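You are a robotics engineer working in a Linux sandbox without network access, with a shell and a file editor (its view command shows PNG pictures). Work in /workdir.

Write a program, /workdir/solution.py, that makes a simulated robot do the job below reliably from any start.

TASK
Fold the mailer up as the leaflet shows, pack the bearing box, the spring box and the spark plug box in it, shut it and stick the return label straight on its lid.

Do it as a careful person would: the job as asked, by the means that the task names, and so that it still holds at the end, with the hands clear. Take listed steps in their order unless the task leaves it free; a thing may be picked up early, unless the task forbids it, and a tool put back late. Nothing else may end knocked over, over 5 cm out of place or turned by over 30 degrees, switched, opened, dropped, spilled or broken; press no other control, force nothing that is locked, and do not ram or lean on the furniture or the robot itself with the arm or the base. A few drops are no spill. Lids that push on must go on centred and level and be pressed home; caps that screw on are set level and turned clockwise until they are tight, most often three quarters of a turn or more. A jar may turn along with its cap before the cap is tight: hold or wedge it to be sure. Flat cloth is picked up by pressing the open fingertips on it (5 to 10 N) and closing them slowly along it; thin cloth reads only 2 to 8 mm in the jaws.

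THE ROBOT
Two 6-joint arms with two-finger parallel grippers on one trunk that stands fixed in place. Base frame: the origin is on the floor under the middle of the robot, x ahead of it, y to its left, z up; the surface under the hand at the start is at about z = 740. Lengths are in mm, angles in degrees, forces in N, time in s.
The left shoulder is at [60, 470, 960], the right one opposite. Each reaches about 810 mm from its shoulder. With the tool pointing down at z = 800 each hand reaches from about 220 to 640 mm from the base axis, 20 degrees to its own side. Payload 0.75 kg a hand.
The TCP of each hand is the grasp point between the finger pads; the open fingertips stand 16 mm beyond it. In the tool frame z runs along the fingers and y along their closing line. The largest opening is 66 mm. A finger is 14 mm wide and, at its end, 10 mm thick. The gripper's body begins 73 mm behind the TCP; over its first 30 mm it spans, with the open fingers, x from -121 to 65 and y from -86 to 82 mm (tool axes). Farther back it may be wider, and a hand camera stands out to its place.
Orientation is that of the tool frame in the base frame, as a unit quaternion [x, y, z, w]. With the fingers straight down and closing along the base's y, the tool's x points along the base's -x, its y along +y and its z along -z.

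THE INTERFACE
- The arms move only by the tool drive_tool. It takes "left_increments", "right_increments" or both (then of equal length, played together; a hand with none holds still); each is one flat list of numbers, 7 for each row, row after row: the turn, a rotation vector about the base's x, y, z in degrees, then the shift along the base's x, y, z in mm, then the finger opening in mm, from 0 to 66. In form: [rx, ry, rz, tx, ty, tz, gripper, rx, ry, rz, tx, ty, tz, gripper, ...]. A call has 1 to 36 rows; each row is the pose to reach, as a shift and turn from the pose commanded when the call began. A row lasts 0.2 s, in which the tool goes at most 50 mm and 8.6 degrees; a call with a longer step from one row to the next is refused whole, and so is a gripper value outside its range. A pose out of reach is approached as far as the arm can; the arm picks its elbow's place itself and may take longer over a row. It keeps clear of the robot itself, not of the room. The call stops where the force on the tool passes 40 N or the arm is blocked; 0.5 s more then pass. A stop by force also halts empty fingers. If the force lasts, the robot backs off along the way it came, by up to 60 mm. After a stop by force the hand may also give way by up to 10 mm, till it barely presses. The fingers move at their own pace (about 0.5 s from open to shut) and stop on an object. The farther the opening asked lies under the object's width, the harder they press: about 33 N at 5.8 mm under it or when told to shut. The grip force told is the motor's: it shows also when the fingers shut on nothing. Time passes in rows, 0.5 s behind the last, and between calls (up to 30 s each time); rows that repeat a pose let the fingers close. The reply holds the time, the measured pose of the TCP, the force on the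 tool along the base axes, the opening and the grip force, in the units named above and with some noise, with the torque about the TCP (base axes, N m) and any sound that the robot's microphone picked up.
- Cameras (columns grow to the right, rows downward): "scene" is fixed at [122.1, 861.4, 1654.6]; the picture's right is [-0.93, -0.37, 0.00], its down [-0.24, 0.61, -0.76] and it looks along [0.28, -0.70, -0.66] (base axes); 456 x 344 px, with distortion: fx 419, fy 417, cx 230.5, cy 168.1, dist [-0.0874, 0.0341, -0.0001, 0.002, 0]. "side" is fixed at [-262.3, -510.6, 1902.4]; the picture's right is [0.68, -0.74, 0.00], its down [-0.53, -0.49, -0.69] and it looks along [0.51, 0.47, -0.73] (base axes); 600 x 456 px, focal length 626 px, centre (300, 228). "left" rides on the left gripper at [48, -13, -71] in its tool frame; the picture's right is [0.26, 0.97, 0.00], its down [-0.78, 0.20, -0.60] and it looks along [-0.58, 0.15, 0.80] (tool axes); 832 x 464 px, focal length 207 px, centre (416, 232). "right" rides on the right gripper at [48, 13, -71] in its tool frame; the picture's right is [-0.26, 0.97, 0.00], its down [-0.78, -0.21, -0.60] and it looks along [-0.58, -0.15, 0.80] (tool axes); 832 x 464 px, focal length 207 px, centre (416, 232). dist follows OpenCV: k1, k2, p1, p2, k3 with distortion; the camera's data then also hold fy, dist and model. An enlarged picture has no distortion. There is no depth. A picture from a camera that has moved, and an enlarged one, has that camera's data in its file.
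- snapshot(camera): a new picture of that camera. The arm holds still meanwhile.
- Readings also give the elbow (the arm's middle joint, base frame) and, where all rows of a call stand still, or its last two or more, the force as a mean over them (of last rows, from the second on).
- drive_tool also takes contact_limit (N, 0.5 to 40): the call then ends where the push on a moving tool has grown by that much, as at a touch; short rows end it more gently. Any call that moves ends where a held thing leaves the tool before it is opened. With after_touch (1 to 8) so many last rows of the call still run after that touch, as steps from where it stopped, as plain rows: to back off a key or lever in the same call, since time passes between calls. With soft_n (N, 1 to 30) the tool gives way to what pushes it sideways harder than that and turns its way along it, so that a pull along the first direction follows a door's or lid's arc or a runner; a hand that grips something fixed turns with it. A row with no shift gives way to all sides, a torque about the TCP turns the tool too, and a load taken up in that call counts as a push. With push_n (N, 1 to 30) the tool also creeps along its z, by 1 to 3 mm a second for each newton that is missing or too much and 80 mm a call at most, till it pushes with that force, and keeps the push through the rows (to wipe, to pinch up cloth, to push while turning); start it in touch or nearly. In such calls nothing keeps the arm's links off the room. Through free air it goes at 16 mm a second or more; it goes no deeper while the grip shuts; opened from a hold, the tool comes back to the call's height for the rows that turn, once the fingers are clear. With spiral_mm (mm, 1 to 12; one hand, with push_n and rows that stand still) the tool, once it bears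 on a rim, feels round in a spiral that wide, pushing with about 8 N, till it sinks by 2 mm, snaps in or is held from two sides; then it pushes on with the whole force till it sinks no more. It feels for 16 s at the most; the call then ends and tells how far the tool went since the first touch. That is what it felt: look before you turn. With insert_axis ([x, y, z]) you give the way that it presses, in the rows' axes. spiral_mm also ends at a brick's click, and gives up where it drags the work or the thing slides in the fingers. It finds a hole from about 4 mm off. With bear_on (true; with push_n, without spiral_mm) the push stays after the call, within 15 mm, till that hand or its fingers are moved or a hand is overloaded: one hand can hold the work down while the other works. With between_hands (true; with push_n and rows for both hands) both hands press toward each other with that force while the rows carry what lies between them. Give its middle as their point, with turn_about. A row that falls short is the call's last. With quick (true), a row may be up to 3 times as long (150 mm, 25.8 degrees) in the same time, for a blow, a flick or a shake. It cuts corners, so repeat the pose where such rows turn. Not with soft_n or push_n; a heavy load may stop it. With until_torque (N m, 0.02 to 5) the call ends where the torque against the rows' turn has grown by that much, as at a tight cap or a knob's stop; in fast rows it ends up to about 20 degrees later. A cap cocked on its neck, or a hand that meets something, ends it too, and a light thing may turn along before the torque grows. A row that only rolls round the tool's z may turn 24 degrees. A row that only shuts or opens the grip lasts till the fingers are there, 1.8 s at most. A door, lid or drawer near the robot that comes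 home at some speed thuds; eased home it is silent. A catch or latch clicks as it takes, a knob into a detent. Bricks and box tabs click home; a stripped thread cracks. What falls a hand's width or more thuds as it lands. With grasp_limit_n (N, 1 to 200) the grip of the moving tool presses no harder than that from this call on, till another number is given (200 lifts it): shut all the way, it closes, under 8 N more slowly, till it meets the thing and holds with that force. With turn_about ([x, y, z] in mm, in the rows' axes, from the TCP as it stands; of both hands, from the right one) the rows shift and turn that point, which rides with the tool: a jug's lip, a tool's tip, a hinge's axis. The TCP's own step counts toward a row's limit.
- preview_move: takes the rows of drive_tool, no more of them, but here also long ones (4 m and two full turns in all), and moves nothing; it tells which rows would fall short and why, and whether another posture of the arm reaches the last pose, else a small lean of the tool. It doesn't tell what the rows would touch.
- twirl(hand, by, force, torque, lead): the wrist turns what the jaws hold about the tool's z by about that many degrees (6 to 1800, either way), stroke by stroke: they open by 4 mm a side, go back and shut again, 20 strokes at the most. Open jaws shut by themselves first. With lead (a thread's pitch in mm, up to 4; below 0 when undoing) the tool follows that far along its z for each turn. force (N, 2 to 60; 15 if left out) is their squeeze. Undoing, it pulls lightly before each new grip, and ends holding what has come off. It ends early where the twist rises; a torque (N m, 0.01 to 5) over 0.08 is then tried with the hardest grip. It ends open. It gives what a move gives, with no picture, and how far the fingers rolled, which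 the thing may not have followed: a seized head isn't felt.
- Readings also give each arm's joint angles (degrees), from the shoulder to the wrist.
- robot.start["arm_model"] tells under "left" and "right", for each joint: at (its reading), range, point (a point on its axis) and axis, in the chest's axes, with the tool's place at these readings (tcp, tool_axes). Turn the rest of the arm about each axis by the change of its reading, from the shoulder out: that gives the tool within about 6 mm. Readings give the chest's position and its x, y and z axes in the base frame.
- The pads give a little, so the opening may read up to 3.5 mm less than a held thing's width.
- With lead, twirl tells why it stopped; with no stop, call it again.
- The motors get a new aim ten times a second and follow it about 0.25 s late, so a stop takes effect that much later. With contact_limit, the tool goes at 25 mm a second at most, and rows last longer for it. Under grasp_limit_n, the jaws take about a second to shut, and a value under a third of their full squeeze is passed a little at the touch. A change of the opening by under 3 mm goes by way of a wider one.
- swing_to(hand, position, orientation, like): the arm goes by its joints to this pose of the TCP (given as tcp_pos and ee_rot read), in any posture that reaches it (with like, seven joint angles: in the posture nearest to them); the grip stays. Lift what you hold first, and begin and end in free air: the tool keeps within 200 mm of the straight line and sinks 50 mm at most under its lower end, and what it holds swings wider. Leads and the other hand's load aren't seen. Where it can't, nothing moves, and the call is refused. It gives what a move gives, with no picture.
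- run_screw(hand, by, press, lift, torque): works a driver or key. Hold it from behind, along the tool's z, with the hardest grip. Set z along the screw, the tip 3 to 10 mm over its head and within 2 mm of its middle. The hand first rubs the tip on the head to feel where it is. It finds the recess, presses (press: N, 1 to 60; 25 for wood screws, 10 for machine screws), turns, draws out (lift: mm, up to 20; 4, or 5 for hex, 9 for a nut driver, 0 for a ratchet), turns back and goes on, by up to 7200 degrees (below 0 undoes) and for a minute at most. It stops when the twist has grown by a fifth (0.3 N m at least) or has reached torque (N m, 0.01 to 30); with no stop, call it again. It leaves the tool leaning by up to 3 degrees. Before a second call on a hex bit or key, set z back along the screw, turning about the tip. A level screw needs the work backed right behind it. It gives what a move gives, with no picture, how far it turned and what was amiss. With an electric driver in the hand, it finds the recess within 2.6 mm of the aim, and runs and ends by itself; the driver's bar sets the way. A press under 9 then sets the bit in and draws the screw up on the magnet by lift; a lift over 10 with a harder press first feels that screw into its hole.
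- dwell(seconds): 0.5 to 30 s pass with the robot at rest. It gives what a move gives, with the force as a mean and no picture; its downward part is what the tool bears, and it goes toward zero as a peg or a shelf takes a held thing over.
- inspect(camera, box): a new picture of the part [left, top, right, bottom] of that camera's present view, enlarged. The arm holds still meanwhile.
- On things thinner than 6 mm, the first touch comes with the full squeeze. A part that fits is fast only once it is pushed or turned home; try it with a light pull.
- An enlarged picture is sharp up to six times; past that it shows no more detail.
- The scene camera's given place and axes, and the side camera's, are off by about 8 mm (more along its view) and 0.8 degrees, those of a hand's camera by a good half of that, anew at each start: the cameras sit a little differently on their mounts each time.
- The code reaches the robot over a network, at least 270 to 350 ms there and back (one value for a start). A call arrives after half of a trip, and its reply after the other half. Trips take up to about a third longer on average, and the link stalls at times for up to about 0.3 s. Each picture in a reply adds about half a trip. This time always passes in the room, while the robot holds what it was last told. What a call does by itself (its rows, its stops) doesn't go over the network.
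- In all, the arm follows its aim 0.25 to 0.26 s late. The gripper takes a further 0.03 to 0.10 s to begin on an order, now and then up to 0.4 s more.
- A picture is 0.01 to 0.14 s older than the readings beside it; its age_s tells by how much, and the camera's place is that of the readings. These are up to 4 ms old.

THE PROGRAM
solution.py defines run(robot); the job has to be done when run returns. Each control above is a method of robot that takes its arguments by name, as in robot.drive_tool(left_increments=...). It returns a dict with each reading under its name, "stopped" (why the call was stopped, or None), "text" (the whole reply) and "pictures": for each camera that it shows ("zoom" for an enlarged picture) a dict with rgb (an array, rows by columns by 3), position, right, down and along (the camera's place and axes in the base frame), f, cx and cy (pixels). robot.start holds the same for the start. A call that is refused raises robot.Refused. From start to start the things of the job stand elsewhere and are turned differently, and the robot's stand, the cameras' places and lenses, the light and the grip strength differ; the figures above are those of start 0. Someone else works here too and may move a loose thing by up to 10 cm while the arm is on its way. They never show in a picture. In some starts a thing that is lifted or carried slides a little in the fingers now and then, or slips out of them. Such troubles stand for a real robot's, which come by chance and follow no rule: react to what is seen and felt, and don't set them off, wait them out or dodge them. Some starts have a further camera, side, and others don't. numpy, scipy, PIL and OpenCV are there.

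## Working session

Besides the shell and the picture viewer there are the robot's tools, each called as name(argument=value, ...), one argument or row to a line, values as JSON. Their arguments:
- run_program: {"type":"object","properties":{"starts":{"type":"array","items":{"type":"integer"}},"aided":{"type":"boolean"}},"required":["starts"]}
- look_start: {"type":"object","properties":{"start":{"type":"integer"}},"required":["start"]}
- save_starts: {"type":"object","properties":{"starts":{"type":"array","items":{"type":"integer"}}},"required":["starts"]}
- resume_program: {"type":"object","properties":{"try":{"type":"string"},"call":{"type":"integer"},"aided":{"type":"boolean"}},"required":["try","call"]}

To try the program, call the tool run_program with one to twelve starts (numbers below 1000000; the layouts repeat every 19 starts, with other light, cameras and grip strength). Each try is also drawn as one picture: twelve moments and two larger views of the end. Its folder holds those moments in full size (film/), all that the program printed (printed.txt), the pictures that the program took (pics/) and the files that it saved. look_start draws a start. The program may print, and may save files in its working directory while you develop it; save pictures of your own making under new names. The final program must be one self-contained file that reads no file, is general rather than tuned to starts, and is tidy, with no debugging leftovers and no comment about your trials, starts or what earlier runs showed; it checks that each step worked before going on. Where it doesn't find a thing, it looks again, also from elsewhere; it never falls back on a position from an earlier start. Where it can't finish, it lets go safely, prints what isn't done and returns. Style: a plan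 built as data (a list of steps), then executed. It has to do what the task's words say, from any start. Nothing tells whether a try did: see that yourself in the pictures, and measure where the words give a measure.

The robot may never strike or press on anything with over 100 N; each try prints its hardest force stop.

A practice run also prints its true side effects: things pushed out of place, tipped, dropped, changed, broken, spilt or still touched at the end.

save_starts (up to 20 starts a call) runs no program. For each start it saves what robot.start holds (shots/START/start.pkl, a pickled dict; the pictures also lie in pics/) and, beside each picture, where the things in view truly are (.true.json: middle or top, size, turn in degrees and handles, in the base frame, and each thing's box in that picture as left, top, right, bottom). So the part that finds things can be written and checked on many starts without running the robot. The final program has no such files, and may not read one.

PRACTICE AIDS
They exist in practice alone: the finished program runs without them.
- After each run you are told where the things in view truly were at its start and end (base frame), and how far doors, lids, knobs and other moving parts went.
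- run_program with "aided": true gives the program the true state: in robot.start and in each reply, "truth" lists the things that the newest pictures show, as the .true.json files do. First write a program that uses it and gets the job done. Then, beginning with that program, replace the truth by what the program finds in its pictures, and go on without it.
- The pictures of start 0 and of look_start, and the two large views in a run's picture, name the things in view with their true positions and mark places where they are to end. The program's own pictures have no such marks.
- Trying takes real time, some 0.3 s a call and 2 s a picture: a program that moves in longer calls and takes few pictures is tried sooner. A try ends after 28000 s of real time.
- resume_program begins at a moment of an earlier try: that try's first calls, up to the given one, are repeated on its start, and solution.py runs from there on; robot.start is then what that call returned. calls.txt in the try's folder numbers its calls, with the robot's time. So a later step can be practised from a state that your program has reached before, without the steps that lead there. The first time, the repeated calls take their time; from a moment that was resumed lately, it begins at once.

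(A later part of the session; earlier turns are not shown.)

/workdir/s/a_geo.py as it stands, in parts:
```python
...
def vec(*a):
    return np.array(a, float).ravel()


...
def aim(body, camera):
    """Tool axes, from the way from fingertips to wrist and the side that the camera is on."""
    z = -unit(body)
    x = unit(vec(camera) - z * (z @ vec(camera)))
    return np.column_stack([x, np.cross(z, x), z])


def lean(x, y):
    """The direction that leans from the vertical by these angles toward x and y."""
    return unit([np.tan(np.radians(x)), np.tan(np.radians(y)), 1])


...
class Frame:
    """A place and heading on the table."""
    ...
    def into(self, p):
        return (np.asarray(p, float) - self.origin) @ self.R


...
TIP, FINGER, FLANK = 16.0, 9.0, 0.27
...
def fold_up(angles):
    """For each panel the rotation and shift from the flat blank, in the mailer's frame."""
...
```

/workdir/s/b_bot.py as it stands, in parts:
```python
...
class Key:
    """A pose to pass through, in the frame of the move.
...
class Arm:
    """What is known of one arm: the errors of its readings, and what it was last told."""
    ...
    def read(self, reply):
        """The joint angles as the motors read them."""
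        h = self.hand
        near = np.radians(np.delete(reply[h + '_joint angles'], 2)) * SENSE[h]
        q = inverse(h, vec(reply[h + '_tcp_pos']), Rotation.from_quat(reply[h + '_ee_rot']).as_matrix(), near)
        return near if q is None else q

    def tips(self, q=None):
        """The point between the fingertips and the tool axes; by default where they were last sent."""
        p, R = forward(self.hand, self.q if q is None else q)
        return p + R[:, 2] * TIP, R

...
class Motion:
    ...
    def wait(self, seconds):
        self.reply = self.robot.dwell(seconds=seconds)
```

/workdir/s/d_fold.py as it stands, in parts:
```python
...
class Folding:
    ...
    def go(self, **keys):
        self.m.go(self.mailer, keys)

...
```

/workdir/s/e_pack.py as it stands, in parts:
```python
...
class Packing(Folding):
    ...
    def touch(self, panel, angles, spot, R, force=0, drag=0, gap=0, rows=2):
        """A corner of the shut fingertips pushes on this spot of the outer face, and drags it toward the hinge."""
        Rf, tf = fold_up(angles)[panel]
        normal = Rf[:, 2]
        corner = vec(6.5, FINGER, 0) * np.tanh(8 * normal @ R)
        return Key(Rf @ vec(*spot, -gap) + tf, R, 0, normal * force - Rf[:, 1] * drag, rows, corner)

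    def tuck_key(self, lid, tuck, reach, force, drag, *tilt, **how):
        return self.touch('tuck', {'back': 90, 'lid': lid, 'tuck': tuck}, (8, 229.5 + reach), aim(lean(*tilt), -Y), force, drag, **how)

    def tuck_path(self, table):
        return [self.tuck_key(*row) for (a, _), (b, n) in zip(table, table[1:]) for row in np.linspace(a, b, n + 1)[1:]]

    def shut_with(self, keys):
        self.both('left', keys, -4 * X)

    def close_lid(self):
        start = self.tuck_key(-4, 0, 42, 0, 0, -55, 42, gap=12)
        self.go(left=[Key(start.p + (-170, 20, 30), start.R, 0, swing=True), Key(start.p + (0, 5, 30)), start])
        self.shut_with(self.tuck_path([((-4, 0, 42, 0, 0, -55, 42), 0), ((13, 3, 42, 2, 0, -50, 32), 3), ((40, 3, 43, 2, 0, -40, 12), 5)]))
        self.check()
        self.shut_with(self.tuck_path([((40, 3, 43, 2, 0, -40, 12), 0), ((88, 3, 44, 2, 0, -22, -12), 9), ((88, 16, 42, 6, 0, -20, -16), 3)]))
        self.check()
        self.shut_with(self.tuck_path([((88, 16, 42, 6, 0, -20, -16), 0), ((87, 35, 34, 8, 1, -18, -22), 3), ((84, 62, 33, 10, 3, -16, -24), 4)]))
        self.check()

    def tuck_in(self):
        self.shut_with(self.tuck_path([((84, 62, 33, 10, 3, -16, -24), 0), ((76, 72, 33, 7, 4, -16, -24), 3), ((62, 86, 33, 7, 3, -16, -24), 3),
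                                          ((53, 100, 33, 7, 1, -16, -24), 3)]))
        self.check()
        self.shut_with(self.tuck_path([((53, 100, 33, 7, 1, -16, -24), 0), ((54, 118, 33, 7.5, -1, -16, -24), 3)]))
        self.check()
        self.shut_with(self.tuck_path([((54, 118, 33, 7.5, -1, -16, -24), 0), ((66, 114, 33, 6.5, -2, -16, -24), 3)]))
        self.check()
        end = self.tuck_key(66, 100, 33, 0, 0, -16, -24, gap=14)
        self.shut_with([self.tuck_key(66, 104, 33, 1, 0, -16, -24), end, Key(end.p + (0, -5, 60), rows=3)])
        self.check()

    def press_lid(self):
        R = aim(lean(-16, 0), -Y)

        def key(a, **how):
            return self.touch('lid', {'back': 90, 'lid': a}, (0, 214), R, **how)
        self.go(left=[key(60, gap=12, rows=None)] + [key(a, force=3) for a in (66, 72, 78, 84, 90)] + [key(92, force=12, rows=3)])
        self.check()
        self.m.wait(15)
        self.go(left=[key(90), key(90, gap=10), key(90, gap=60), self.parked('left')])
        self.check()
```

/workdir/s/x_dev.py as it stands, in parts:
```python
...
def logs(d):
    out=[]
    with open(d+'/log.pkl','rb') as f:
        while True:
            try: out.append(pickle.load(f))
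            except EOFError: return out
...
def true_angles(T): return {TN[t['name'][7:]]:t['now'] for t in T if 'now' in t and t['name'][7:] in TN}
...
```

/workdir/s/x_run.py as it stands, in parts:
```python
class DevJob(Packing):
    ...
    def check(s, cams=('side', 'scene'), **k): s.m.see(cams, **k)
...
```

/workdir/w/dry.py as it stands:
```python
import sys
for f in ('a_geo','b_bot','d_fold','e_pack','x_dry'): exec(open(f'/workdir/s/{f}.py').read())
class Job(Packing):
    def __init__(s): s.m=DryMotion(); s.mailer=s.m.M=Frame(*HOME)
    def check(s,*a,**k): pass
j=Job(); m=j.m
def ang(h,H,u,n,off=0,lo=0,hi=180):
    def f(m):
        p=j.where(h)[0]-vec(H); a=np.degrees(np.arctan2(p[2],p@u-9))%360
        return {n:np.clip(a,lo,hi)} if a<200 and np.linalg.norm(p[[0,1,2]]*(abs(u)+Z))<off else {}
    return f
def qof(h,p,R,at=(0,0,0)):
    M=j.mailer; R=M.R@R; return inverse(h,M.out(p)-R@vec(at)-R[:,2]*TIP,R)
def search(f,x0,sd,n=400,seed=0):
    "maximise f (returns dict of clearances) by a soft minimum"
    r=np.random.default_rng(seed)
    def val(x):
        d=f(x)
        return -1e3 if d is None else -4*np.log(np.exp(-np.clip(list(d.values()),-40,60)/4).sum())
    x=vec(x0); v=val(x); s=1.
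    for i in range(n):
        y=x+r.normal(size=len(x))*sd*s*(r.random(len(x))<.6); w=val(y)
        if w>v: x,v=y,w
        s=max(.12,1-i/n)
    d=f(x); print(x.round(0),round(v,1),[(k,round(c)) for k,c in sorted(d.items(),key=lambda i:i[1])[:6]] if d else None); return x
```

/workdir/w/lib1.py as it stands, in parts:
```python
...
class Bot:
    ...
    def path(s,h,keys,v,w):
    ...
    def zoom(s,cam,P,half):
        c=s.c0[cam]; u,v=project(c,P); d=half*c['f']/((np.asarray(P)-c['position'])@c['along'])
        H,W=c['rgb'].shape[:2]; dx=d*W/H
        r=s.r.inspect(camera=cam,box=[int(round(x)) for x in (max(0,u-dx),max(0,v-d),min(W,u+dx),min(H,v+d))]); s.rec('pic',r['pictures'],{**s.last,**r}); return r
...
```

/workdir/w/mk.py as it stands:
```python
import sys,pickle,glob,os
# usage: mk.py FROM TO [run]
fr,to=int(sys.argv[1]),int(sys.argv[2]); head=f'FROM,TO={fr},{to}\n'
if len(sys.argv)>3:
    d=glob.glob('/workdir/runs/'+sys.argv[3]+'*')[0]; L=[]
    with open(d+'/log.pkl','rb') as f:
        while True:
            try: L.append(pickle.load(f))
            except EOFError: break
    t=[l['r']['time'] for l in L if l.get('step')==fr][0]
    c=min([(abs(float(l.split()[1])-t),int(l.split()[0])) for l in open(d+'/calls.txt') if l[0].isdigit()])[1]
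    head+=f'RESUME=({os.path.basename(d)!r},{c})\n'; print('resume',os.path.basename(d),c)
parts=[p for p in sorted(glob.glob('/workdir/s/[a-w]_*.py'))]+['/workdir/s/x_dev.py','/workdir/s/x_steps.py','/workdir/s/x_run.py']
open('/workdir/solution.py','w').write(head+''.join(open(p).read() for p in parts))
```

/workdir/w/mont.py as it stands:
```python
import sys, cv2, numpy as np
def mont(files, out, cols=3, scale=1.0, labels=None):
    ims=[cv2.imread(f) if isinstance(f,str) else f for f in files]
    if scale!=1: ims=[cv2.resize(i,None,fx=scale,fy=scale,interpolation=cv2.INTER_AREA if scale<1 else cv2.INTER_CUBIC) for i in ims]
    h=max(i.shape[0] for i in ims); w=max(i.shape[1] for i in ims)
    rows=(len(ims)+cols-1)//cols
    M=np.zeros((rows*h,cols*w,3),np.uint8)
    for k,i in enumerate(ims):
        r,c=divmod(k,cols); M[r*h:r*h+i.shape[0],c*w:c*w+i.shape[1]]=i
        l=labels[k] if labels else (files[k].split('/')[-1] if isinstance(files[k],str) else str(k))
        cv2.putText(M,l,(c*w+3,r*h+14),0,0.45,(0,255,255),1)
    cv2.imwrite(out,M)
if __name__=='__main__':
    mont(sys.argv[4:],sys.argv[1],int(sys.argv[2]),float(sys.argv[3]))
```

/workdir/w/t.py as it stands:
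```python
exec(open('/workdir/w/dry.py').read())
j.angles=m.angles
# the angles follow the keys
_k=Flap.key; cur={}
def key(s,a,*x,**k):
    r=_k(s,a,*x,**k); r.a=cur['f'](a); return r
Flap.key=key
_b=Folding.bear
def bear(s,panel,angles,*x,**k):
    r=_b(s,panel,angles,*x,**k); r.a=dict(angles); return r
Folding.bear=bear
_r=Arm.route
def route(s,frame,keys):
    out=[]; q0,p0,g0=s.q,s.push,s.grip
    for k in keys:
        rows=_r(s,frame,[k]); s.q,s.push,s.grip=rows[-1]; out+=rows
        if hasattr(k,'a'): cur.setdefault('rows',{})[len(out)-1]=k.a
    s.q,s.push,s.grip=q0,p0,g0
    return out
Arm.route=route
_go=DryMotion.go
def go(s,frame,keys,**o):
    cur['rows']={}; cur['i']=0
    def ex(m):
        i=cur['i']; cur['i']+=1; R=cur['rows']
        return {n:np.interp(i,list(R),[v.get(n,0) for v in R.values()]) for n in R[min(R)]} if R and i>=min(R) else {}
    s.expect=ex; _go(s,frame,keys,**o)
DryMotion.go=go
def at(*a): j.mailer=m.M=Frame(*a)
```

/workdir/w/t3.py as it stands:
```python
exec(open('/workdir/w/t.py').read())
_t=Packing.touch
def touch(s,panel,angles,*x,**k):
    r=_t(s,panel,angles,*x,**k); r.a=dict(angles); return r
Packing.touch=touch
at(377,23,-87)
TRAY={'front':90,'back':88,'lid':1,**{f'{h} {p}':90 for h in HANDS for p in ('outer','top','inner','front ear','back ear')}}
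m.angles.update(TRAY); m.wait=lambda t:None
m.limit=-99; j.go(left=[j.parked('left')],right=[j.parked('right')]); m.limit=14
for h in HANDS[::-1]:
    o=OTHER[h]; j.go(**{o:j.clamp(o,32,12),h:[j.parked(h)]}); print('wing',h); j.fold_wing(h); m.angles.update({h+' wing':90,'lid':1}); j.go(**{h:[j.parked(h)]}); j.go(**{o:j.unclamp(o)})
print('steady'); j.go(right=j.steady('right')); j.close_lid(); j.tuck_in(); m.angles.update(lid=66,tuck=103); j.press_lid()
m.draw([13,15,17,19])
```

View /workdir/w/a.png

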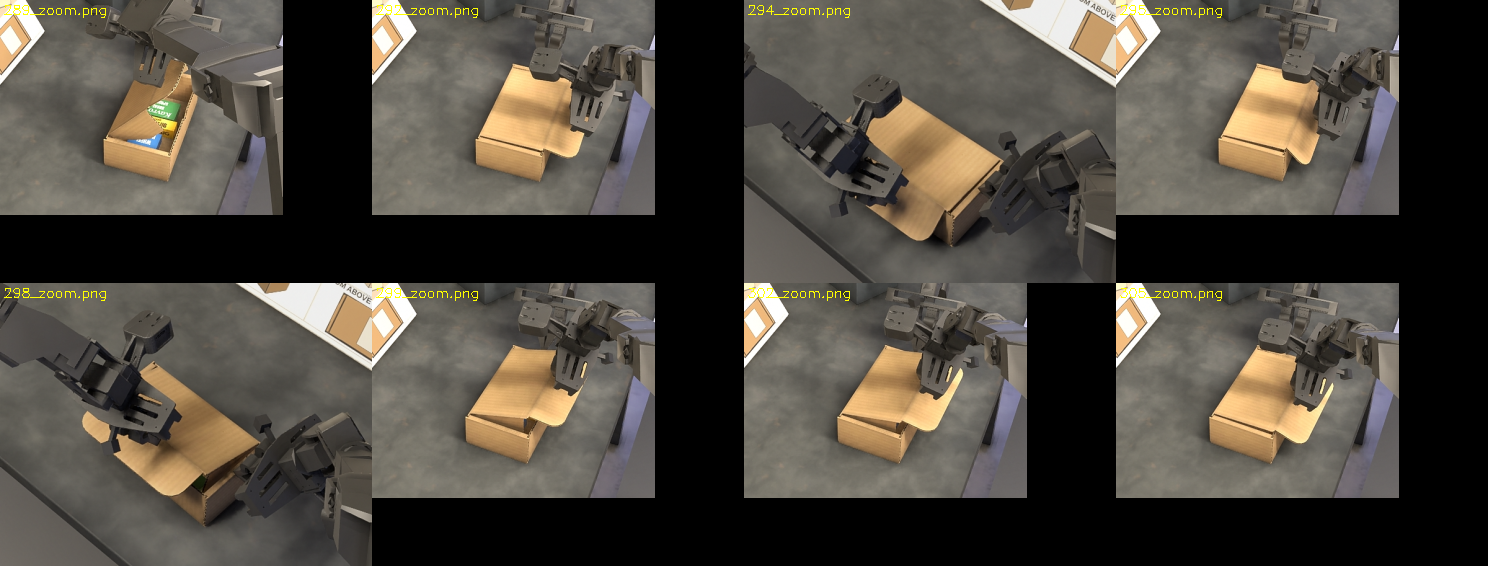

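```bash
cd /workdir; python3 - <<'EOF'
s=open('s/e_pack.py').read()
s=s.replace("corner = vec(6.5, FINGER, 0) * np.tanh(8 * normal @ R)","corner = vec(4, 7, 0) * np.tanh(8 * normal @ R)")
s=s.replace("(8, 229.5 + reach)","(np.interp(lid, (0, 50), (8, 42)), 229.5 + reach)")
a=s.index("    def close_lid(self):"); b=s.index("    def press_lid")
s=s[:a]+'''    def close_lid(self):
        start = self.tuck_key(-4, 0, 42, 0, 0, -55, 42, gap=12)
        self.go(left=[Key(start.p + (-170, 20, 30), start.R, 0, swing=True), Key(start.p + (0, 5, 30)), start])
        self.shut_with(self.tuck_path([((-4, 0, 42, 0, 0, -55, 42), 0), ((13, 3, 42, 2, 0, -50, 32), 3), ((40, 3, 43, 2, 0, -40, 12), 5),
                                       ((88, 3, 46, 2, 0, -22, -18), 9), ((88, 16, 45, 5.5, -1, -20, -22), 3)]))
        self.check()
        self.shut_with(self.tuck_path([((88, 16, 45, 5.5, -1, -20, -22), 0), ((87, 35, 43, 6.5, -1, -18, -24), 3), ((84, 58, 43, 8, 0, -16, -24), 3),
                                       ((79, 80, 43, 11, 1, -16, -24), 4)]))
        self.check()

    def tuck_in(self):
        self.shut_with(self.tuck_path([((79, 80, 43, 11, 1, -16, -24), 0), ((70, 89, 43, 7, 2.5, -16, -24), 3),
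                                       ((52, 104, 43, 6, 1, -16, -24), 5)]))
        self.check()
        self.shut_with(self.tuck_path([((52, 104, 43, 6, 1, -16, -24), 0), ((53, 119, 43, 6, -1, -16, -24), 3)]))
        self.check()
        self.shut_with(self.tuck_path([((53, 119, 43, 6, -1, -16, -24), 0), ((67, 113, 43, 5, -3, -16, -24), 4)]))
        self.check()
        end = self.tuck_key(66, 100, 38, 0, 0, -16, -24, gap=14)
        self.shut_with([self.tuck_key(66, 102, 42, 1, 0, -16, -24), end, Key(end.p + (0, -5, 60), rows=3)])
        self.check()

'''+s[b:]
s=s.replace("(0, 214), R","(25, 214), R")
open('s/e_pack.py','w').write(s)
EOF
python3 w/t3.py | tail -11; python3 w/mk.py 52 99 054
```

```text
steady
#11 n40 r.fing/router=1@39 r.fing/rtop=1@39 r.fing/rinner=5@39 r.fing/rwing=9@35 r.fing/rback ear=11@39 r.fing/rfront ear=12@39 r.cube/rwing=14@39
#12 n25 r.fing/router=1@0 r.fing/rtop=1@0 r.fing/rinner=5@0 l.fing/tuck=8@24 r.fing/rwing=10@24 r.fing/rback ear=11@0 r.fing/rfront ear=12@0
#13 n40 l.fing/tuck=-4@0 r.fing/router=1@6 r.fing/rtop=1@6 r.fing/rwing=3@13 r.fing/lid=3@32 r.fing/rinner=5@30 r.cube/lid=5@5
#14 n20 l.fing/tuck=-2@19 r.fing/router=1@18 r.fing/rtop=1@18 r.fing/rwing=3@11 r.fing/lid=3@11 r.fing/rinner=5@18 l.cube/platform=6@3
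#15 n16 l.fing/tuck=-2@6 r.fing/router=1@6 r.fing/rtop=1@6 l.fing/front=2@6 r.fing/rwing=3@2 r.fing/lid=4@0 r.fing/rinner=5@6
#16 n6 l.fing/tuck=-3@0 r.fing/router=1@0 r.fing/rtop=1@0 r.fing/rwing=3@1 r.fing/rinner=5@0 l.fing/lid=7@5 r.fing/lid=11@5
#17 n8 l.fing/front=-5@7 l.fing/tuck=-2@6 r.fing/router=1@0 r.fing/rtop=1@0 l.fing/lid=1@7 r.fing/rwing=3@1 r.fing/rinner=5@0
#18 n7 l.fing/front=-3@0 l.fing/tuck=-1@1 r.fing/router=1@0 r.fing/rtop=1@0 r.fing/rwing=4@1 l.fing/lid=5@0 r.fing/rinner=5@0
#19 n18 l.fing/lid=-0@10 r.fing/router=1@0 r.fing/rtop=1@0 r.fing/rwing=3@12 r.fing/lid=3@12 r.fing/rinner=5@0 l.fing/tuck=6@17
#20 n29 l.fing/lid=0@1 r.fing/router=1@0 r.fing/rtop=1@0 r.fing/rinner=5@0 l.fing/tuck=7@1 r.fing/rwing=8@1 r.fing/lid=8@1
resume 054_start0 229
```

resume_program(
  try="054_start0",
  call=229,
  aided=true,
)

```text
start 0: the program ran to its end; ended at 861 s after 31 calls; force stops 0; side effects: none; picture: runs/056_start0/film.png
truly, at the start (base frame, mm): mailer middle [374.0, -22.0, 741.0], turned -84.0 degrees; bearing box middle [595.0, 392.0, 749.0], turned -48.0 degrees; mailer inside top [378.0, -21.0, 743.0], turned -84.0 degrees; spring box middle [424.0, 280.0, 749.0], turned 48.0 degrees; spark plug box middle [605.0, 232.0, 751.0], turned 101.0 degrees; return label middle [554.0, -312.0, 815.0], turned -120.0 degrees; mailer front wall middle [287.0, -30.0, 741.0], turned to 0.0 degrees (shut 90.0, open 0.0); mailer right outer wall middle [388.0, -156.0, 741.0], turned to -0.0 degrees (shut 90.0, open 0.0); mailer right front ear middle [300.0, -155.0, 741.0], turned to -0.0 degrees (shut 90.0, open 0.0); mailer right wall top middle [391.0, -191.0, 741.0], turned to 0.0 degrees (shut 90.0, open 0.0);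 mailer back wall middle [462.0, -13.0, 741.0], turned to -0.0 degrees (shut 90.0, open 0.0); mailer right back ear middle [473.0, -138.0, 741.0], turned to 0.0 degrees (shut 90.0, open 0.0); mailer right inner wall middle [394.0, -225.0, 741.0], turned to 0.0 degrees (shut 90.0, open 0.0); mailer left front ear middle [276.0, 94.0, 741.0], turned to -0.0 degrees (shut 90.0, open 0.0); mailer left outer wall middle [361.0, 113.0, 741.0], turned to -0.0 degrees (shut 90.0, open 0.0); mailer left back ear middle [448.0, 111.0, 741.0], turned to 0.0 degrees (shut 90.0, open 0.0)
truly, at the end (base frame, mm): mailer middle [425.0, 30.0, 741.0], turned -86.0 degrees; bearing box middle [426.0, 77.0, 752.0], turned 3.0 degrees; mailer inside top [429.0, 30.0, 743.0], turned -86.0 degrees; spring box middle [430.0, -16.0, 752.0], turned 3.0 degrees; spark plug box middle [427.0, 26.0, 754.0], turned -176.0 degrees; return label middle [554.0, -312.0, 815.0], turned -120.0 degrees; mailer right front ear middle [399.0, -72.0, 773.0], turned to 89.5 degrees (shut 90.0, open 0.0); mailer right wall top middle [432.0, -70.0, 804.0], turned to 90.8 degrees (shut 90.0, open 0.0); mailer right lid wing middle [436.0, -57.0, 824.0], turned to 101.3 degrees (shut 90.0, open 0.0); mailer right outer wall middle [432.0, -73.0, 773.0], turned to 89.5 degrees (shut 90.0, open 0.0); mailer right inner wall middle [432.0, -66.0, 773.0], turned to 88.6 degrees (shut 90.0, open 0.0); mailer right back ear middle [466.0, -68.0, 774.0], turned to 89.5 degrees (shut 90.0, open 0.0); mailer front wall middle [367.0, 26.0, 773.0], turned to 87.2 degrees (shut 90.0, open 0.0); mailer tuck flap middle [379.0, 27.0, 868.0], turned to 61.4 degrees (shut 90.0, open 0.0); mailer lid middle [446.0, 31.0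, 841.0], turned to 52.6 degrees (shut 90.0, open 0.0); mailer back wall middle [484.0, 34.0, 773.0], turned to 85.3 degrees (shut 90.0, open 0.0)
truly, parts that move: mailer front wall turns from 90 (shut) to 0 (open) degrees: 0 at the start, 0 to 91.2 on the way, 87.2 at the end; mailer right outer wall turns from 90 (shut) to 0 (open) degrees: -0 at the start, -0 to 90.4 on the way, 89.5 at the end; mailer right front ear turns from 90 (shut) to 0 (open) degrees: -0 at the start, -0 to 90.9 on the way, 89.5 at the end; mailer right wall top turns from 90 (shut) to 0 (open) degrees: 0 at the start, 0 to 91.1 on the way, 90.8 at the end; mailer back wall turns from 90 (shut) to 0 (open) degrees: -0 at the start, -0 to 91.2 on the way, 85.3 at the end; mailer right back ear turns from 90 (shut) to 0 (open) degrees: 0 at the start, 0 to 89.5 on the way, 89.5 at the end; mailer right inner wall turns from 90 (shut) to 0 (open) degrees: 0 at the start, 0 to 88.6 on the way, 88.6 at the end; mailer left front ear turns from 90 (shut) to 0 (open) degrees: -0 at the start, -0 to 89.5 on the way, 89.5 at the end
    rw=101 lw=103 rt=91 lt=92 ro=90 lo=90 ri=88 li=88 | ([383.0, 22.0, 741.0], -87.0, 0) [379.6  22.3 -86.8]
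== 52 lean_on right
t794 r[104,-2,62] e[1,-2,-5]
== 53 close_lid
t800 l[9,84,212] e[1,0,1]
t810 l[48,-93,62] e[0,2,0] r[104,-2,62] e[1,-2,-5]
    rt=91 rw=101 ro=90 ri=88 tuck=14 front=91 lid=88 back=91 lw=103 lt=92 | ([383.0, 22.0, 741.0], -87.0, 0) 
t816 l[48,-75,46] e[1,-3,1] r[105,-2,62] e[2,-2,-6]
    rt=91 rw=101 ro=90 ri=88 tuck=67 front=91 lid=85 back=90 lw=103 li=88 | ([384.0, 22.0, 741.0], -87.0, 0) 
== 54 tuck_in
t821 l[45,-51,94] e[-3,2,0] r[104,-2,62] e[1,-2,-6]
    rt=91 rw=101 ro=90 ri=88 tuck=89 front=91 lid=64 back=84 lw=103 lt=92 | ([391.0, 23.0, 741.0], -90.0, 0) 
t824 l[45,-40,87] e[0,3,0] r[104,-2,61] e[1,-2,-6]
    rt=91 rw=101 ro=90 ri=88 tuck=112 front=91 lid=58 back=84 lw=103 lt=92 | ([391.0, 23.0, 741.0], -90.0, 0) 
t828 l[40,-41,65] e[-3,9,2] r[104,-2,61] e[1,-2,-6]
    rt=91 rw=101 ro=90 ri=88 tuck=99 front=91 lid=53 back=84 lw=103 lt=92 | ([391.0, 23.0, 741.0], -90.0, 0) 
t831 l[42,-73,138] e[0,0,2] r[104,-2,61] e[1,-2,-6]
    rt=91 rw=101 ro=90 ri=88 rfe=91 tuck=61 lid=50 front=85 back=84 lw=103 | ([391.0, 23.0, 741.0], -90.0, 0) 
== 55 press_lid
t836 l[28,-44,49] e[-4,-5,-16]
    tuck=73 rt=91 rfe=90 front=87 rw=101 ro=90 ri=89 lid=79 lw=103 back=85 lfe=90 | ([423.0, 31.0, 741.0], -88.0, 0) 
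t860 l[-250,-38,170] e[0,2,0]
    rfe=90 rt=91 rw=101 ro=90 ri=89 front=87 tuck=61 lid=53 back=85 lt=91 lw=103 | ([425.0, 30.0, 741.0], -86.0, 0)
```

```bash
cd /workdir; F=$(ls runs/056_start0/pics/*zoom.png); python3 - <<'EOF'
import glob,cv2,sys
sys.path.insert(0,'w')
from mont import mont
F=sorted(glob.glob('runs/056_start0/pics/*zoom.png'))
ims=[cv2.imread(f) for f in F]
sc=[i for i in ims if i.shape[1]<500]
print(len(F),len(sc))
mont([i[40:320,110:400] for i in sc[1:]],'w/a.png',4,1.4)
EOF
```

```text
18 9
```

View /workdir/w/a.png

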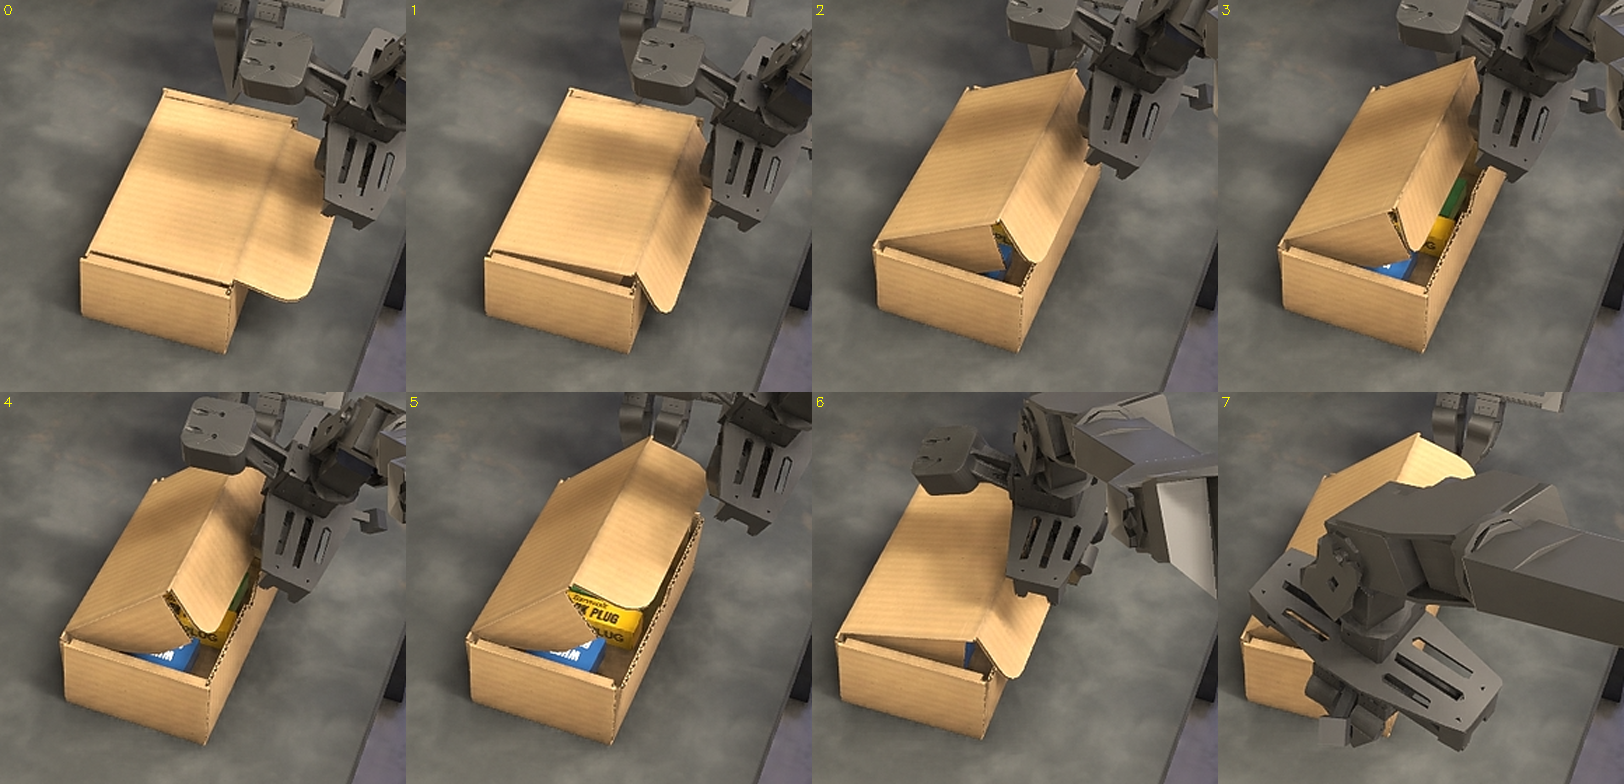

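```bash
cd /workdir; cat > w/t2.py <<'EOF'
import sys
exec(open('/workdir/w/dry.py').read())
src=open('/workdir/s/x_dev.py').read(); exec(src)
L=logs('/workdir/runs/'+sys.argv[1])
A={}
for l in L:
    if 'pic' not in l or l['cam']!='scene': continue
    T={t['name']:t for t in l['r']['truth']}; A=l['angles']
    M=Frame(*l['M']); m_=T.get('mailer'); 
    if m_ is None: continue
    M2=Frame(m_['centre'][0]-3.8,m_['centre'][1]+.7,m_['yaw'])
    a=Arm('left'); a.__dict__.update(l['state']['left']); p,R=a.tips(a.read(l['r'])+a.offset)
    p=M2.into(p); R=M2.R.T@R
    Rf,tf=fold_up(A)['tuck']; q=(p-tf)@Rf
    print(round(l['r']['time']),p,'back %.1f lid %.1f tuck %.1f'%(A.get('back',0),A.get('lid',0),A.get('tuck',0)),'d=%.1f off=%.1f'%(q[1]-229.5,-q[2]),np.array(l['r']['left_force'])@M.R, T.get('mailer tuck flap',{}).get('pivot'))
EOF
python3 w/t2.py 056_start0
```

```text
783 [-248.   -41.3  175.2] back 89.9 lid -1.5 tuck -0.4 d=-2.8 off=-102.5 [ 1.1  2.4 -1.4] [442.0, 25.0, 914.0]
810 [ 49.  -92.9  62.1] back 89.9 lid -1.2 tuck -0.4 d=-116.9 off=-150.1 [-6.1 -1.7  5.8] [329.0, 19.0, 807.0]
816 [ 48.1 -75.9  46.4] back 91.2 lid 87.7 tuck 13.8 d=25.1 off=-16.5 [ -1.3 -13.4  -2.8] [332.0, 19.0, 815.0]
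821 [ 48.8 -55.6  93.5] back 89.9 lid 84.6 tuck 66.6 d=-14.9 off=9.8 [-3.7 -6.5 -2. ] [360.0, 23.0, 861.0]
824 [ 48.4 -44.6  87.4] back 84.5 lid 64.4 tuck 89.2 d=35.4 off=-8.3 [-5.3 -7.   3.2] [367.0, 23.0, 871.0]
828 [ 43.5 -46.3  64.9] back 84.4 lid 57.9 tuck 112.4 d=70.0 off=2.0 [0.9 0.6 5.7] [373.0, 23.0, 878.0]
831 [ 47.7 -78.4 138.1] back 84.5 lid 52.9 tuck 99.1 d=33.5 off=48.2 [-0.6  0.8 -3.7] [376.0, 23.0, 882.0]
836 [ 36.6 -83.2  48.5] back 84.5 lid 50.5 tuck 60.6 d=90.6 off=-73.3 [ 2.4 -0.5  3.2] [379.0, 29.0, 834.0]
860 [-245.2  -76.7  169.7] back 85.3 lid 79.2 tuck 72.6 d=-46.3 off=66.9 [4.5 4.7 0.3] [406.0, 29.0, 878.0]
```

```bash
cd /workdir; cat > w/t2.py <<'EOF'
import sys
exec(open('/workdir/w/dry.py').read())
src=open('/workdir/s/x_dev.py').read(); exec(src)
L=logs('/workdir/runs/'+sys.argv[1])
A={}
for l in L:
    if 'pic' not in l: continue
    T={t['name']:t for t in l['r']['truth']}; A.update(true_angles(T.values()))
    M=Frame(*l['M']); m_=T.get('mailer'); 
    if m_ is None: continue
    M2=Frame(m_['centre'][0]-3.8,m_['centre'][1]+.7,m_['yaw'])
    a=Arm('left'); a.__dict__.update(l['state']['left']); p,R=a.tips(a.read(l['r'])+a.offset)
    p=M2.into(p); R=M2.R.T@R
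    Rf,tf=fold_up(A)['tuck']; q=(p-tf)@Rf
    print('%.1f'%l['r']['time'],l['cam'],m_['centre'][:2],m_['yaw'],p,'back %.1f lid %.1f tuck %.1f'%(A.get('back',0),A.get('lid',0),A.get('tuck',0)),'d=%.1f off=%.1f'%(q[1]-229.5,-q[2]))
EOF
python3 w/t2.py 056_start0;  python3 w/t2.py 055_start0
```

```text
783.2 side [383.0, 22.0] -87.0 [-248.   -41.3  175.2] back 0.0 lid -1.2 tuck -0.4 d=-275.6 off=-169.9
783.2 scene [383.0, 22.0] -87.0 [-248.   -41.3  175.2] back 0.0 lid -1.2 tuck -0.4 d=-275.6 off=-169.9
810.1 side [383.0, 22.0] -87.0 [ 49.  -92.9  62.1] back 91.2 lid 87.7 tuck 13.8 d=38.2 off=2.5
810.1 scene [383.0, 22.0] -87.0 [ 49.  -92.9  62.1] back 91.2 lid 87.7 tuck 13.8 d=38.2 off=2.5
816.1 side [384.0, 22.0] -87.0 [ 48.1 -75.9  46.4] back 89.9 lid 84.7 tuck 66.0 d=36.1 off=4.6
816.1 scene [384.0, 22.0] -87.0 [ 48.1 -75.9  46.4] back 89.9 lid 84.6 tuck 66.6 d=36.2 off=4.8
821.1 side [391.0, 23.0] -90.0 [ 48.8 -55.6  93.5] back 84.5 lid 64.7 tuck 88.7 d=35.4 off=4.2
821.1 scene [391.0, 23.0] -90.0 [ 48.8 -55.6  93.5] back 84.5 lid 64.4 tuck 89.2 d=36.0 off=4.3
824.2 side [391.0, 23.0] -90.0 [ 48.4 -44.6  87.4] back 84.4 lid 58.2 tuck 112.1 d=47.3 off=6.2
824.2 scene [391.0, 23.0] -90.0 [ 48.4 -44.6  87.4] back 84.4 lid 57.9 tuck 112.4 d=47.9 off=6.4
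827.8 side [391.0, 23.0] -90.0 [ 43.5 -46.3  64.9] back 84.5 lid 52.9 tuck 99.1 d=76.9 off=-19.0
827.8 scene [391.0, 23.0] -90.0 [ 43.5 -46.3  64.9] back 84.5 lid 52.9 tuck 99.1 d=76.9 off=-19.0
831.0 side [391.0, 23.0] -90.0 [ 47.7 -78.4 138.1] back 84.5 lid 50.5 tuck 60.6 d=61.8 off=11.7
831.0 scene [391.0, 23.0] -90.0 [ 47.7 -78.4 138.1] back 84.5 lid 50.5 tuck 60.6 d=61.8 off=11.7
836.5 side [423.0, 31.0] -88.0 [ 36.6 -83.2  48.5] back 85.3 lid 79.2 tuck 72.6 d=59.1 off=6.6
836.5 scene [423.0, 31.0] -88.0 [ 36.6 -83.2  48.5] back 85.3 lid 79.2 tuck 72.6 d=59.1 off=6.6
860.0 side [425.0, 30.0] -86.0 [-245.2  -76.7  169.7] back 85.3 lid 52.6 tuck 61.4 d=43.0 off=47.1
860.0 scene [425.0, 30.0] -86.0 [-245.2  -76.7  169.7] back 85.3 lid 52.6 tuck 61.4 d=43.0 off=47.1
783.2 side [383.0, 22.0] -87.0 [-248.   -41.3  175.2] back 0.0 lid 0.0 tuck -0.4 d=-272.0 off=-173.3
783.2 scene [383.0, 22.0] -87.0 [-248.   -41.3  175.2] back 0.0 lid 0.0 tuck -0.4 d=-272.0 off=-173.3
804.3 side [383.0, 22.0] -87.0 [ 16.5 -34.6 187. ] back 91.2 lid 37.3 tuck 3.2 d=41.4 off=6.8
804.3 scene [383.0, 22.0] -87.0 [ 16.5 -34.6 187. ] back 91.2 lid 37.3 tuck 3.2 d=41.4 off=6.8
811.0 side [383.0, 22.0] -87.0 [ 16.8 -89.8  63.2] back 91.2 lid 87.7 tuck 12.6 d=35.0 off=2.2
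811.0 scene [383.0, 22.0] -87.0 [ 16.8 -89.8  63.2] back 91.2 lid 87.7 tuck 12.7 d=35.0 off=2.2
815.8 side [385.0, 22.0] -88.0 [ 17.3 -82.2  48.1] back 91.2 lid 86.5 tuck 47.6 d=34.1 off=3.4
815.8 scene [385.0, 22.0] -88.0 [ 17.3 -82.2  48.1] back 91.2 lid 86.5 tuck 48.2 d=34.1 off=3.8
821.2 side [394.0, 23.0] -92.0 [ 18.2 -55.  102. ] back 90.4 lid 72.2 tuck 25.1 d=5.4 off=3.9
821.2 scene [394.0, 23.0] -93.0 [ 19.2 -54.6 102. ] back 90.4 lid 71.7 tuck 24.9 d=5.5 off=2.9
824.3 side [394.0, 23.0] -93.0 [ 14.6 -45.2  95.3] back 90.4 lid 76.3 tuck 23.5 d=-6.7 off=2.9
824.3 scene [394.0, 23.0] -93.0 [ 14.6 -45.2  95.3] back 90.4 lid 76.3 tuck 23.5 d=-6.7 off=2.9
827.5 side [394.0, 23.0] -93.0 [ 11.7 -51.3  73.8] back 90.4 lid 87.3 tuck 23.5 d=-4.1 off=2.2
827.5 scene [394.0, 23.0] -93.0 [ 11.7 -51.3  73.8] back 90.4 lid 87.4 tuck 23.5 d=-4.2 off=2.3
830.7 side [394.0, 23.0] -92.0 [ 16.  -80.8 142.5] back 90.5 lid 55.3 tuck 23.5 d=48.0 off=5.8
830.7 scene [394.0, 23.0] -92.0 [ 16.  -80.8 142.5] back 90.5 lid 55.2 tuck 23.5 d=48.1 off=5.6
836.2 side [394.0, 23.0] -92.0 [ 12.8 -43.5  67.7] back 91.2 lid 87.7 tuck 16.5 d=-11.2 off=-3.5
836.2 scene [394.0, 23.0] -92.0 [ 12.8 -43.5  67.7] back 91.2 lid 87.7 tuck 16.5 d=-11.2 off=-3.5
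859.6 side [394.0, 23.0] -92.0 [-243.7  -71.5  169.9] back 91.2 lid 54.7 tuck 17.3 d=46.8 off=30.0
859.6 scene [394.0, 23.0] -92.0 [-243.7  -71.5  169.9] back 91.2 lid 54.6 tuck 17.3 d=46.9 off=29.8
```

```bash
cd /workdir; tail -32 runs/056_start0/calls.txt | cut -c1-150; python3 - <<'EOF'
exec(open('/workdir/w/dry.py').read()); exec(open('/workdir/s/x_dev.py').read())
L=logs('/workdir/runs/056_start0')
l=[l for l in L if 'pic' in l][5]; print(l['r']['text']); print(l['r'].keys())
l=[l for l in L if 'pic' not in l][8]; print(l['r']['text'])
EOF
```

```text
229 783.2 s drive_tool
230 783.8 s inspect
231 784.4 s inspect
232 789.4 s drive_tool
233 794.2 s drive_tool
234 800.3 s drive_tool
235 805.3 s drive_tool
236 810.1 s drive_tool
237 810.5 s inspect
238 811.0 s inspect
239 816.1 s drive_tool
240 816.4 s inspect
241 816.9 s inspect
242 821.1 s drive_tool
243 821.5 s inspect
244 822.0 s inspect
245 824.2 s drive_tool
246 824.6 s inspect
247 825.1 s inspect
248 827.8 s drive_tool
249 828.1 s inspect
250 828.6 s inspect
251 831.0 s drive_tool
252 831.3 s inspect
253 831.8 s inspect
254 836.5 s drive_tool
255 836.8 s inspect
256 837.3 s inspect
257 853.3 s dwell
258 860.0 s drive_tool
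259 860.3 s inspect
260 860.8 s inspect
2.63 times; it has an f, cx and cy of its own
dict_keys(['stopped', 'text', 'time', 'left_tcp_pos', 'left_ee_rot', 'left_force', 'left_wrist_torque', 'left_opening', 'left_finger_force', 'left_joint angles', 'left_elbow', 'right_tcp_pos', 'right_ee_rot', 'right_force', 'right_wrist_torque', 'right_opening', 'right_finger_force', 'right_joint angles', 'right_elbow', "left joints allow a turn about the tool's z of", "right joints allow a turn about the tool's z of", 'chest position', 'chest axes', 'truth', '2.67 times; it has an f, cx and cy of its own', '2.63 times; it has an f, cx and cy of its own'])
time: 821.1
left_tcp_pos: [319.4, -32.3, 852.4]
left_ee_rot: [-0.036, 0.965, -0.154, 0.208]
left_force: [-6.7, 3.3, -2.0]
left_wrist_torque: [-0.08, 0.02, -0.03]
left_opening: 0.0
left_finger_force: 25.9
left_joint angles: [68.4, 34.5, 0.0, 85.1, -27.0, 38.0, 90.8]
left_elbow: [139.3, 265.3, 1174.8]
right_tcp_pos: [386.9, -92.6, 815.1]
right_ee_rot: [0.654, 0.686, 0.22, -0.23]
right_force: [-0.8, -5.1, 12.0]
right_wrist_torque: [0.14, 0.03, -0.05]
right_opening: 0.0
right_finger_force: 26.5
right_joint angles: [37.7, 31.3, 0.0, 103.3, 56.7, 36.2, 80.3]
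right_elbow: [223.3, -345.8, 1186.4]
left joints allow a turn about the tool's z of: [260.0, -80.0]
right joints allow a turn about the tool's z of: [90.0, -250.0]
chest position: [-0.5, 0.2, 959.9]
chest axes: [[1.0, 0.0, 0.0003], [0.0, 1.0, 0.0], [-0.0003, 0.0, 1.0]]
```

```bash
cd /workdir; python3 - <<'EOF'
s=open('s/e_pack.py').read()
s=s.replace('''    def tuck_key(self, lid, tuck, reach, force, drag, *tilt, **how):
        return self.touch('tuck', {'back': 90, 'lid': lid, 'tuck': tuck}, (np.interp(lid, (0, 50), (8, 42)), 229.5 + reach), aim(lean(*tilt), -Y), force, drag, **how)
''','''    def tuck_key(self, lid, tuck, reach, force, drag, *tilt, **how):
        back = np.interp(tuck, (70, 85), (90, 84.5))
        return self.touch('tuck', {'back': back, 'lid': lid + 90 - back, 'tuck': tuck}, (np.interp(lid, (0, 50), (8, 48)), 229.5 + reach),
                          aim(lean(*tilt), -Y), force, drag, **how)
''')
a=s.index("    def close_lid(self):"); b=s.index("    def press_lid")
s=s[:a]+'''    def close_lid(self):
        start = self.tuck_key(-4, 0, 42, 0, 0, -55, 42, gap=12)
        self.go(left=[Key(start.p + (-170, 20, 30), start.R, 0, swing=True), Key(start.p + (0, 5, 30)), start])
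        self.shut_with(self.tuck_path([((-4, 0, 42, 0, 0, -55, 42), 0), ((13, 3, 42, 2, 0, -50, 32), 3), ((40, 3, 43, 2, 0, -40, 12), 5),
                                       ((88, 3, 45, 2, 0, -22, -18), 9), ((88, 16, 41, 5.5, -1, -20, -22), 3),
                                       ((87, 35, 38, 6.5, -1, -18, -24), 3), ((85, 58, 37, 8, 0, -16, -24), 3), ((83, 72, 36, 10, 1, -16, -24), 3)]))
        self.look()

    def look(self):
        self.m.wait(0.5)
        self.check(('right', 'scene'))

    def tuck_in(self):
        path = [((83, 72, 36, 10, 1, -16, -24), 0), ((72, 80, 35, 6.5, 3, -16, -24), 3), ((58, 91, 35, 6.5, 1.5, -16, -24), 3),
                ((58, 104, 35, 6.5, 0, -16, -24), 3), ((64, 104, 35, 6, -1, -16, -24), 2), ((70, 103, 35, 5, -2, -16, -24), 2)]
        for i in range(5):
            self.shut_with(self.tuck_path(path[i:i + 2]))
            self.look()
        end = self.tuck_key(68, 96, 30, 0, 0, -16, -24, gap=14)
        self.shut_with([self.tuck_key(68, 96, 33, 1, 0, -16, -24), end, Key(end.p + (0, -5, 60), rows=3)])
        self.look()

'''+s[b:]
open('s/e_pack.py','w').write(s)
EOF
python3 w/mk.py 52 99 054
```

```text
resume 054_start0 229
```

resume_program(
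  try="054_start0",
  call=229,
  aided=true,
)

```text
start 0: the program ran to its end; ended at 871 s after 41 calls; force stops 0; side effects: none; picture: runs/057_start0/film.png
truly, at the start (base frame, mm): mailer middle [374.0, -22.0, 741.0], turned -84.0 degrees; bearing box middle [595.0, 392.0, 749.0], turned -48.0 degrees; mailer inside top [378.0, -21.0, 743.0], turned -84.0 degrees; spring box middle [424.0, 280.0, 749.0], turned 48.0 degrees; spark plug box middle [605.0, 232.0, 751.0], turned 101.0 degrees; return label middle [554.0, -312.0, 815.0], turned -120.0 degrees; mailer front wall middle [287.0, -30.0, 741.0], turned to 0.0 degrees (shut 90.0, open 0.0); mailer right outer wall middle [388.0, -156.0, 741.0], turned to -0.0 degrees (shut 90.0, open 0.0); mailer right front ear middle [300.0, -155.0, 741.0], turned to -0.0 degrees (shut 90.0, open 0.0); mailer right wall top middle [391.0, -191.0, 741.0], turned to 0.0 degrees (shut 90.0, open 0.0); mailer back wall middle [462.0, -13.0, 741.0], turned to -0.0 degrees (shut 90.0, open 0.0); mailer right back ear middle [473.0, -138.0, 741.0], turned to 0.0 degrees (shut 90.0, open 0.0); mailer right inner wall middle [394.0, -225.0, 741.0], turned to 0.0 degrees (shut 90.0, open 0.0); mailer left front ear middle [276.0, 94.0, 741.0], turned to -0.0 degrees (shut 90.0, open 0.0); mailer left outer wall middle [361.0, 113.0, 741.0], turned to -0.0 degrees (shut 90.0, open 0.0); mailer left back ear middle [448.0, 111.0, 741.0], turned to 0.0 degrees (shut 90.0, open 0.0)
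truly, at the end (base frame, mm): mailer middle [424.0, 39.0, 741.0], turned -85.0 degrees; bearing box middle [424.0, 86.0, 752.0], turned 5.0 degrees; mailer inside top [428.0, 39.0, 743.0], turned -85.0 degrees; spring box middle [431.0, -7.0, 752.0], turned 4.0 degrees; spark plug box middle [427.0, 35.0, 754.0], turned -175.0 degrees; return label middle [554.0, -312.0, 815.0], turned -120.0 degrees; mailer right wall top middle [433.0, -61.0, 804.0], turned to 91.0 degrees (shut 90.0, open 0.0); mailer right outer wall middle [434.0, -64.0, 773.0], turned to 89.6 degrees (shut 90.0, open 0.0); mailer right inner wall middle [433.0, -57.0, 773.0], turned to 88.4 degrees (shut 90.0, open 0.0); mailer right lid wing middle [439.0, -48.0, 826.0], turned to 101.3 degrees (shut 90.0, open 0.0); mailer right back ear middle [468.0, -58.0, 774.0], turned to 89.6 degrees (shut 90.0, open 0.0); mailer front wall middle [368.0, 33.0, 773.0], turned to 90.4 degrees (shut 90.0, open 0.0); mailer tuck flap middle [381.0, 35.0, 870.0], turned to 65.5 degrees (shut 90.0, open 0.0); mailer lid middle [447.0, 41.0, 842.0], turned to 51.6 degrees (shut 90.0, open 0.0); mailer back wall middle [483.0, 44.0, 773.0], turned to 84.5 degrees (shut 90.0, open 0.0); mailer left wall top middle [415.0, 138.0, 804.0], turned to 91.6 degrees (shut 90.0, open 0.0)
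truly, parts that move: mailer front wall turns from 90 (shut) to 0 (open) degrees: 0 at the start, 0 to 91.2 on the way, 90.4 at the end; mailer right outer wall turns from 90 (shut) to 0 (open) degrees: -0 at the start, -0 to 90.4 on the way, 89.6 at the end; mailer right front ear turns from 90 (shut) to 0 (open) degrees: -0 at the start, -0 to -0 on the way, -0 at the end; mailer right wall top turns from 90 (shut) to 0 (open) degrees: 0 at the start, 0 to 91.1 on the way, 91 at the end; mailer back wall turns from 90 (shut) to 0 (open) degrees: -0 at the start, -0 to 91.2 on the way, 84.5 at the end; mailer right back ear turns from 90 (shut) to 0 (open) degrees: 0 at the start, 0 to 90.2 on the way, 89.6 at the end; mailer right inner wall turns from 90 (shut) to 0 (open) degrees: 0 at the start, 0 to 88.4 on the way, 88.4 at the end; mailer left front ear turns from 90 (shut) to 0 (open) degrees: -0 at the start, -0 to -0 on the way, -0 at the end
    rw=101 lw=103 rt=91 lt=92 ro=90 lo=90 ri=88 li=88 | ([383.0, 22.0, 741.0], -87.0, 0) [379.6  22.3 -86.8]
== 52 lean_on right
t794 r[103,-1,63] e[0,-1,-5]
== 53 close_lid
t800 l[9,83,210] e[1,-1,-2]
t814 l[53,-78,45] e[0,-6,-1] r[104,-1,62] e[1,-1,-6]
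    rt=91 rw=101 ro=90 ri=88 tuck=63 front=91 lid=85 back=91 lw=103 li=88 | ([383.0, 22.0, 741.0], -87.0, 0) 
== 54 tuck_in
t818 l[53,-64,69] e[-1,1,1] r[105,-1,62] e[2,-1,-6]
    rt=91 rw=101 ro=90 ri=88 tuck=81 rbe=90 front=91 lid=78 back=84 lw=103 | ([384.0, 22.0, 741.0], -87.0, 0) 
t823 l[52,-51,94] e[-1,3,1] r[105,-2,62] e[2,-2,-6]
    rt=91 rw=101 ro=90 ri=88 tuck=98 rbe=90 lid=63 front=91 back=84 lw=103 | ([384.0, 22.0, 741.0], -87.0, 0) 
t827 l[52,-42,89] e[-1,4,0] r[105,-2,62] e[2,-2,-6]
    rt=91 rw=101 ro=90 ri=88 tuck=114 rbe=90 lid=55 front=91 back=84 lw=103 | ([385.0, 22.0, 741.0], -87.0, 0) 
t831 l[49,-43,76] e[-2,5,-2] r[105,-1,62] e[2,-1,-6]
    rt=91 rw=101 ro=90 ri=88 rbe=90 tuck=100 front=91 lid=48 back=84 lw=103 | ([385.0, 22.0, 741.0], -87.0, 0) 
t835 l[48,-46,64] e[-2,5,-2] r[105,-2,62] e[2,-2,-6]
    rt=91 rw=101 ro=90 ri=88 rbe=90 tuck=101 front=91 lid=53 back=84 lw=103 | ([385.0, 22.0, 741.0], -87.0, 0) 
t840 l[50,-68,140] e[2,0,0] r[104,-1,62] e[1,-1,-6]
    rt=91 rw=101 ro=90 ri=88 rbe=90 tuck=62 lid=44 front=90 back=84 lw=103 | ([385.0, 23.0, 741.0], -87.0, 0) 
== 55 press_lid
t846 l[27,-43,49] e[-5,-3,-16]
    tuck=77 front=90 rt=91 rw=101 ro=90 ri=88 rbe=90 lid=70 lw=103 back=84 | ([423.0, 39.0, 741.0], -85.0, 0) 
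t870 l[-250,-39,170] e[0,1,0]
    rt=91 ro=90 ri=88 rw=101 rbe=90 front=90 tuck=66 lid=52 back=84 lt=92 | ([424.0, 39.0, 741.0], -85.0, 0)
```

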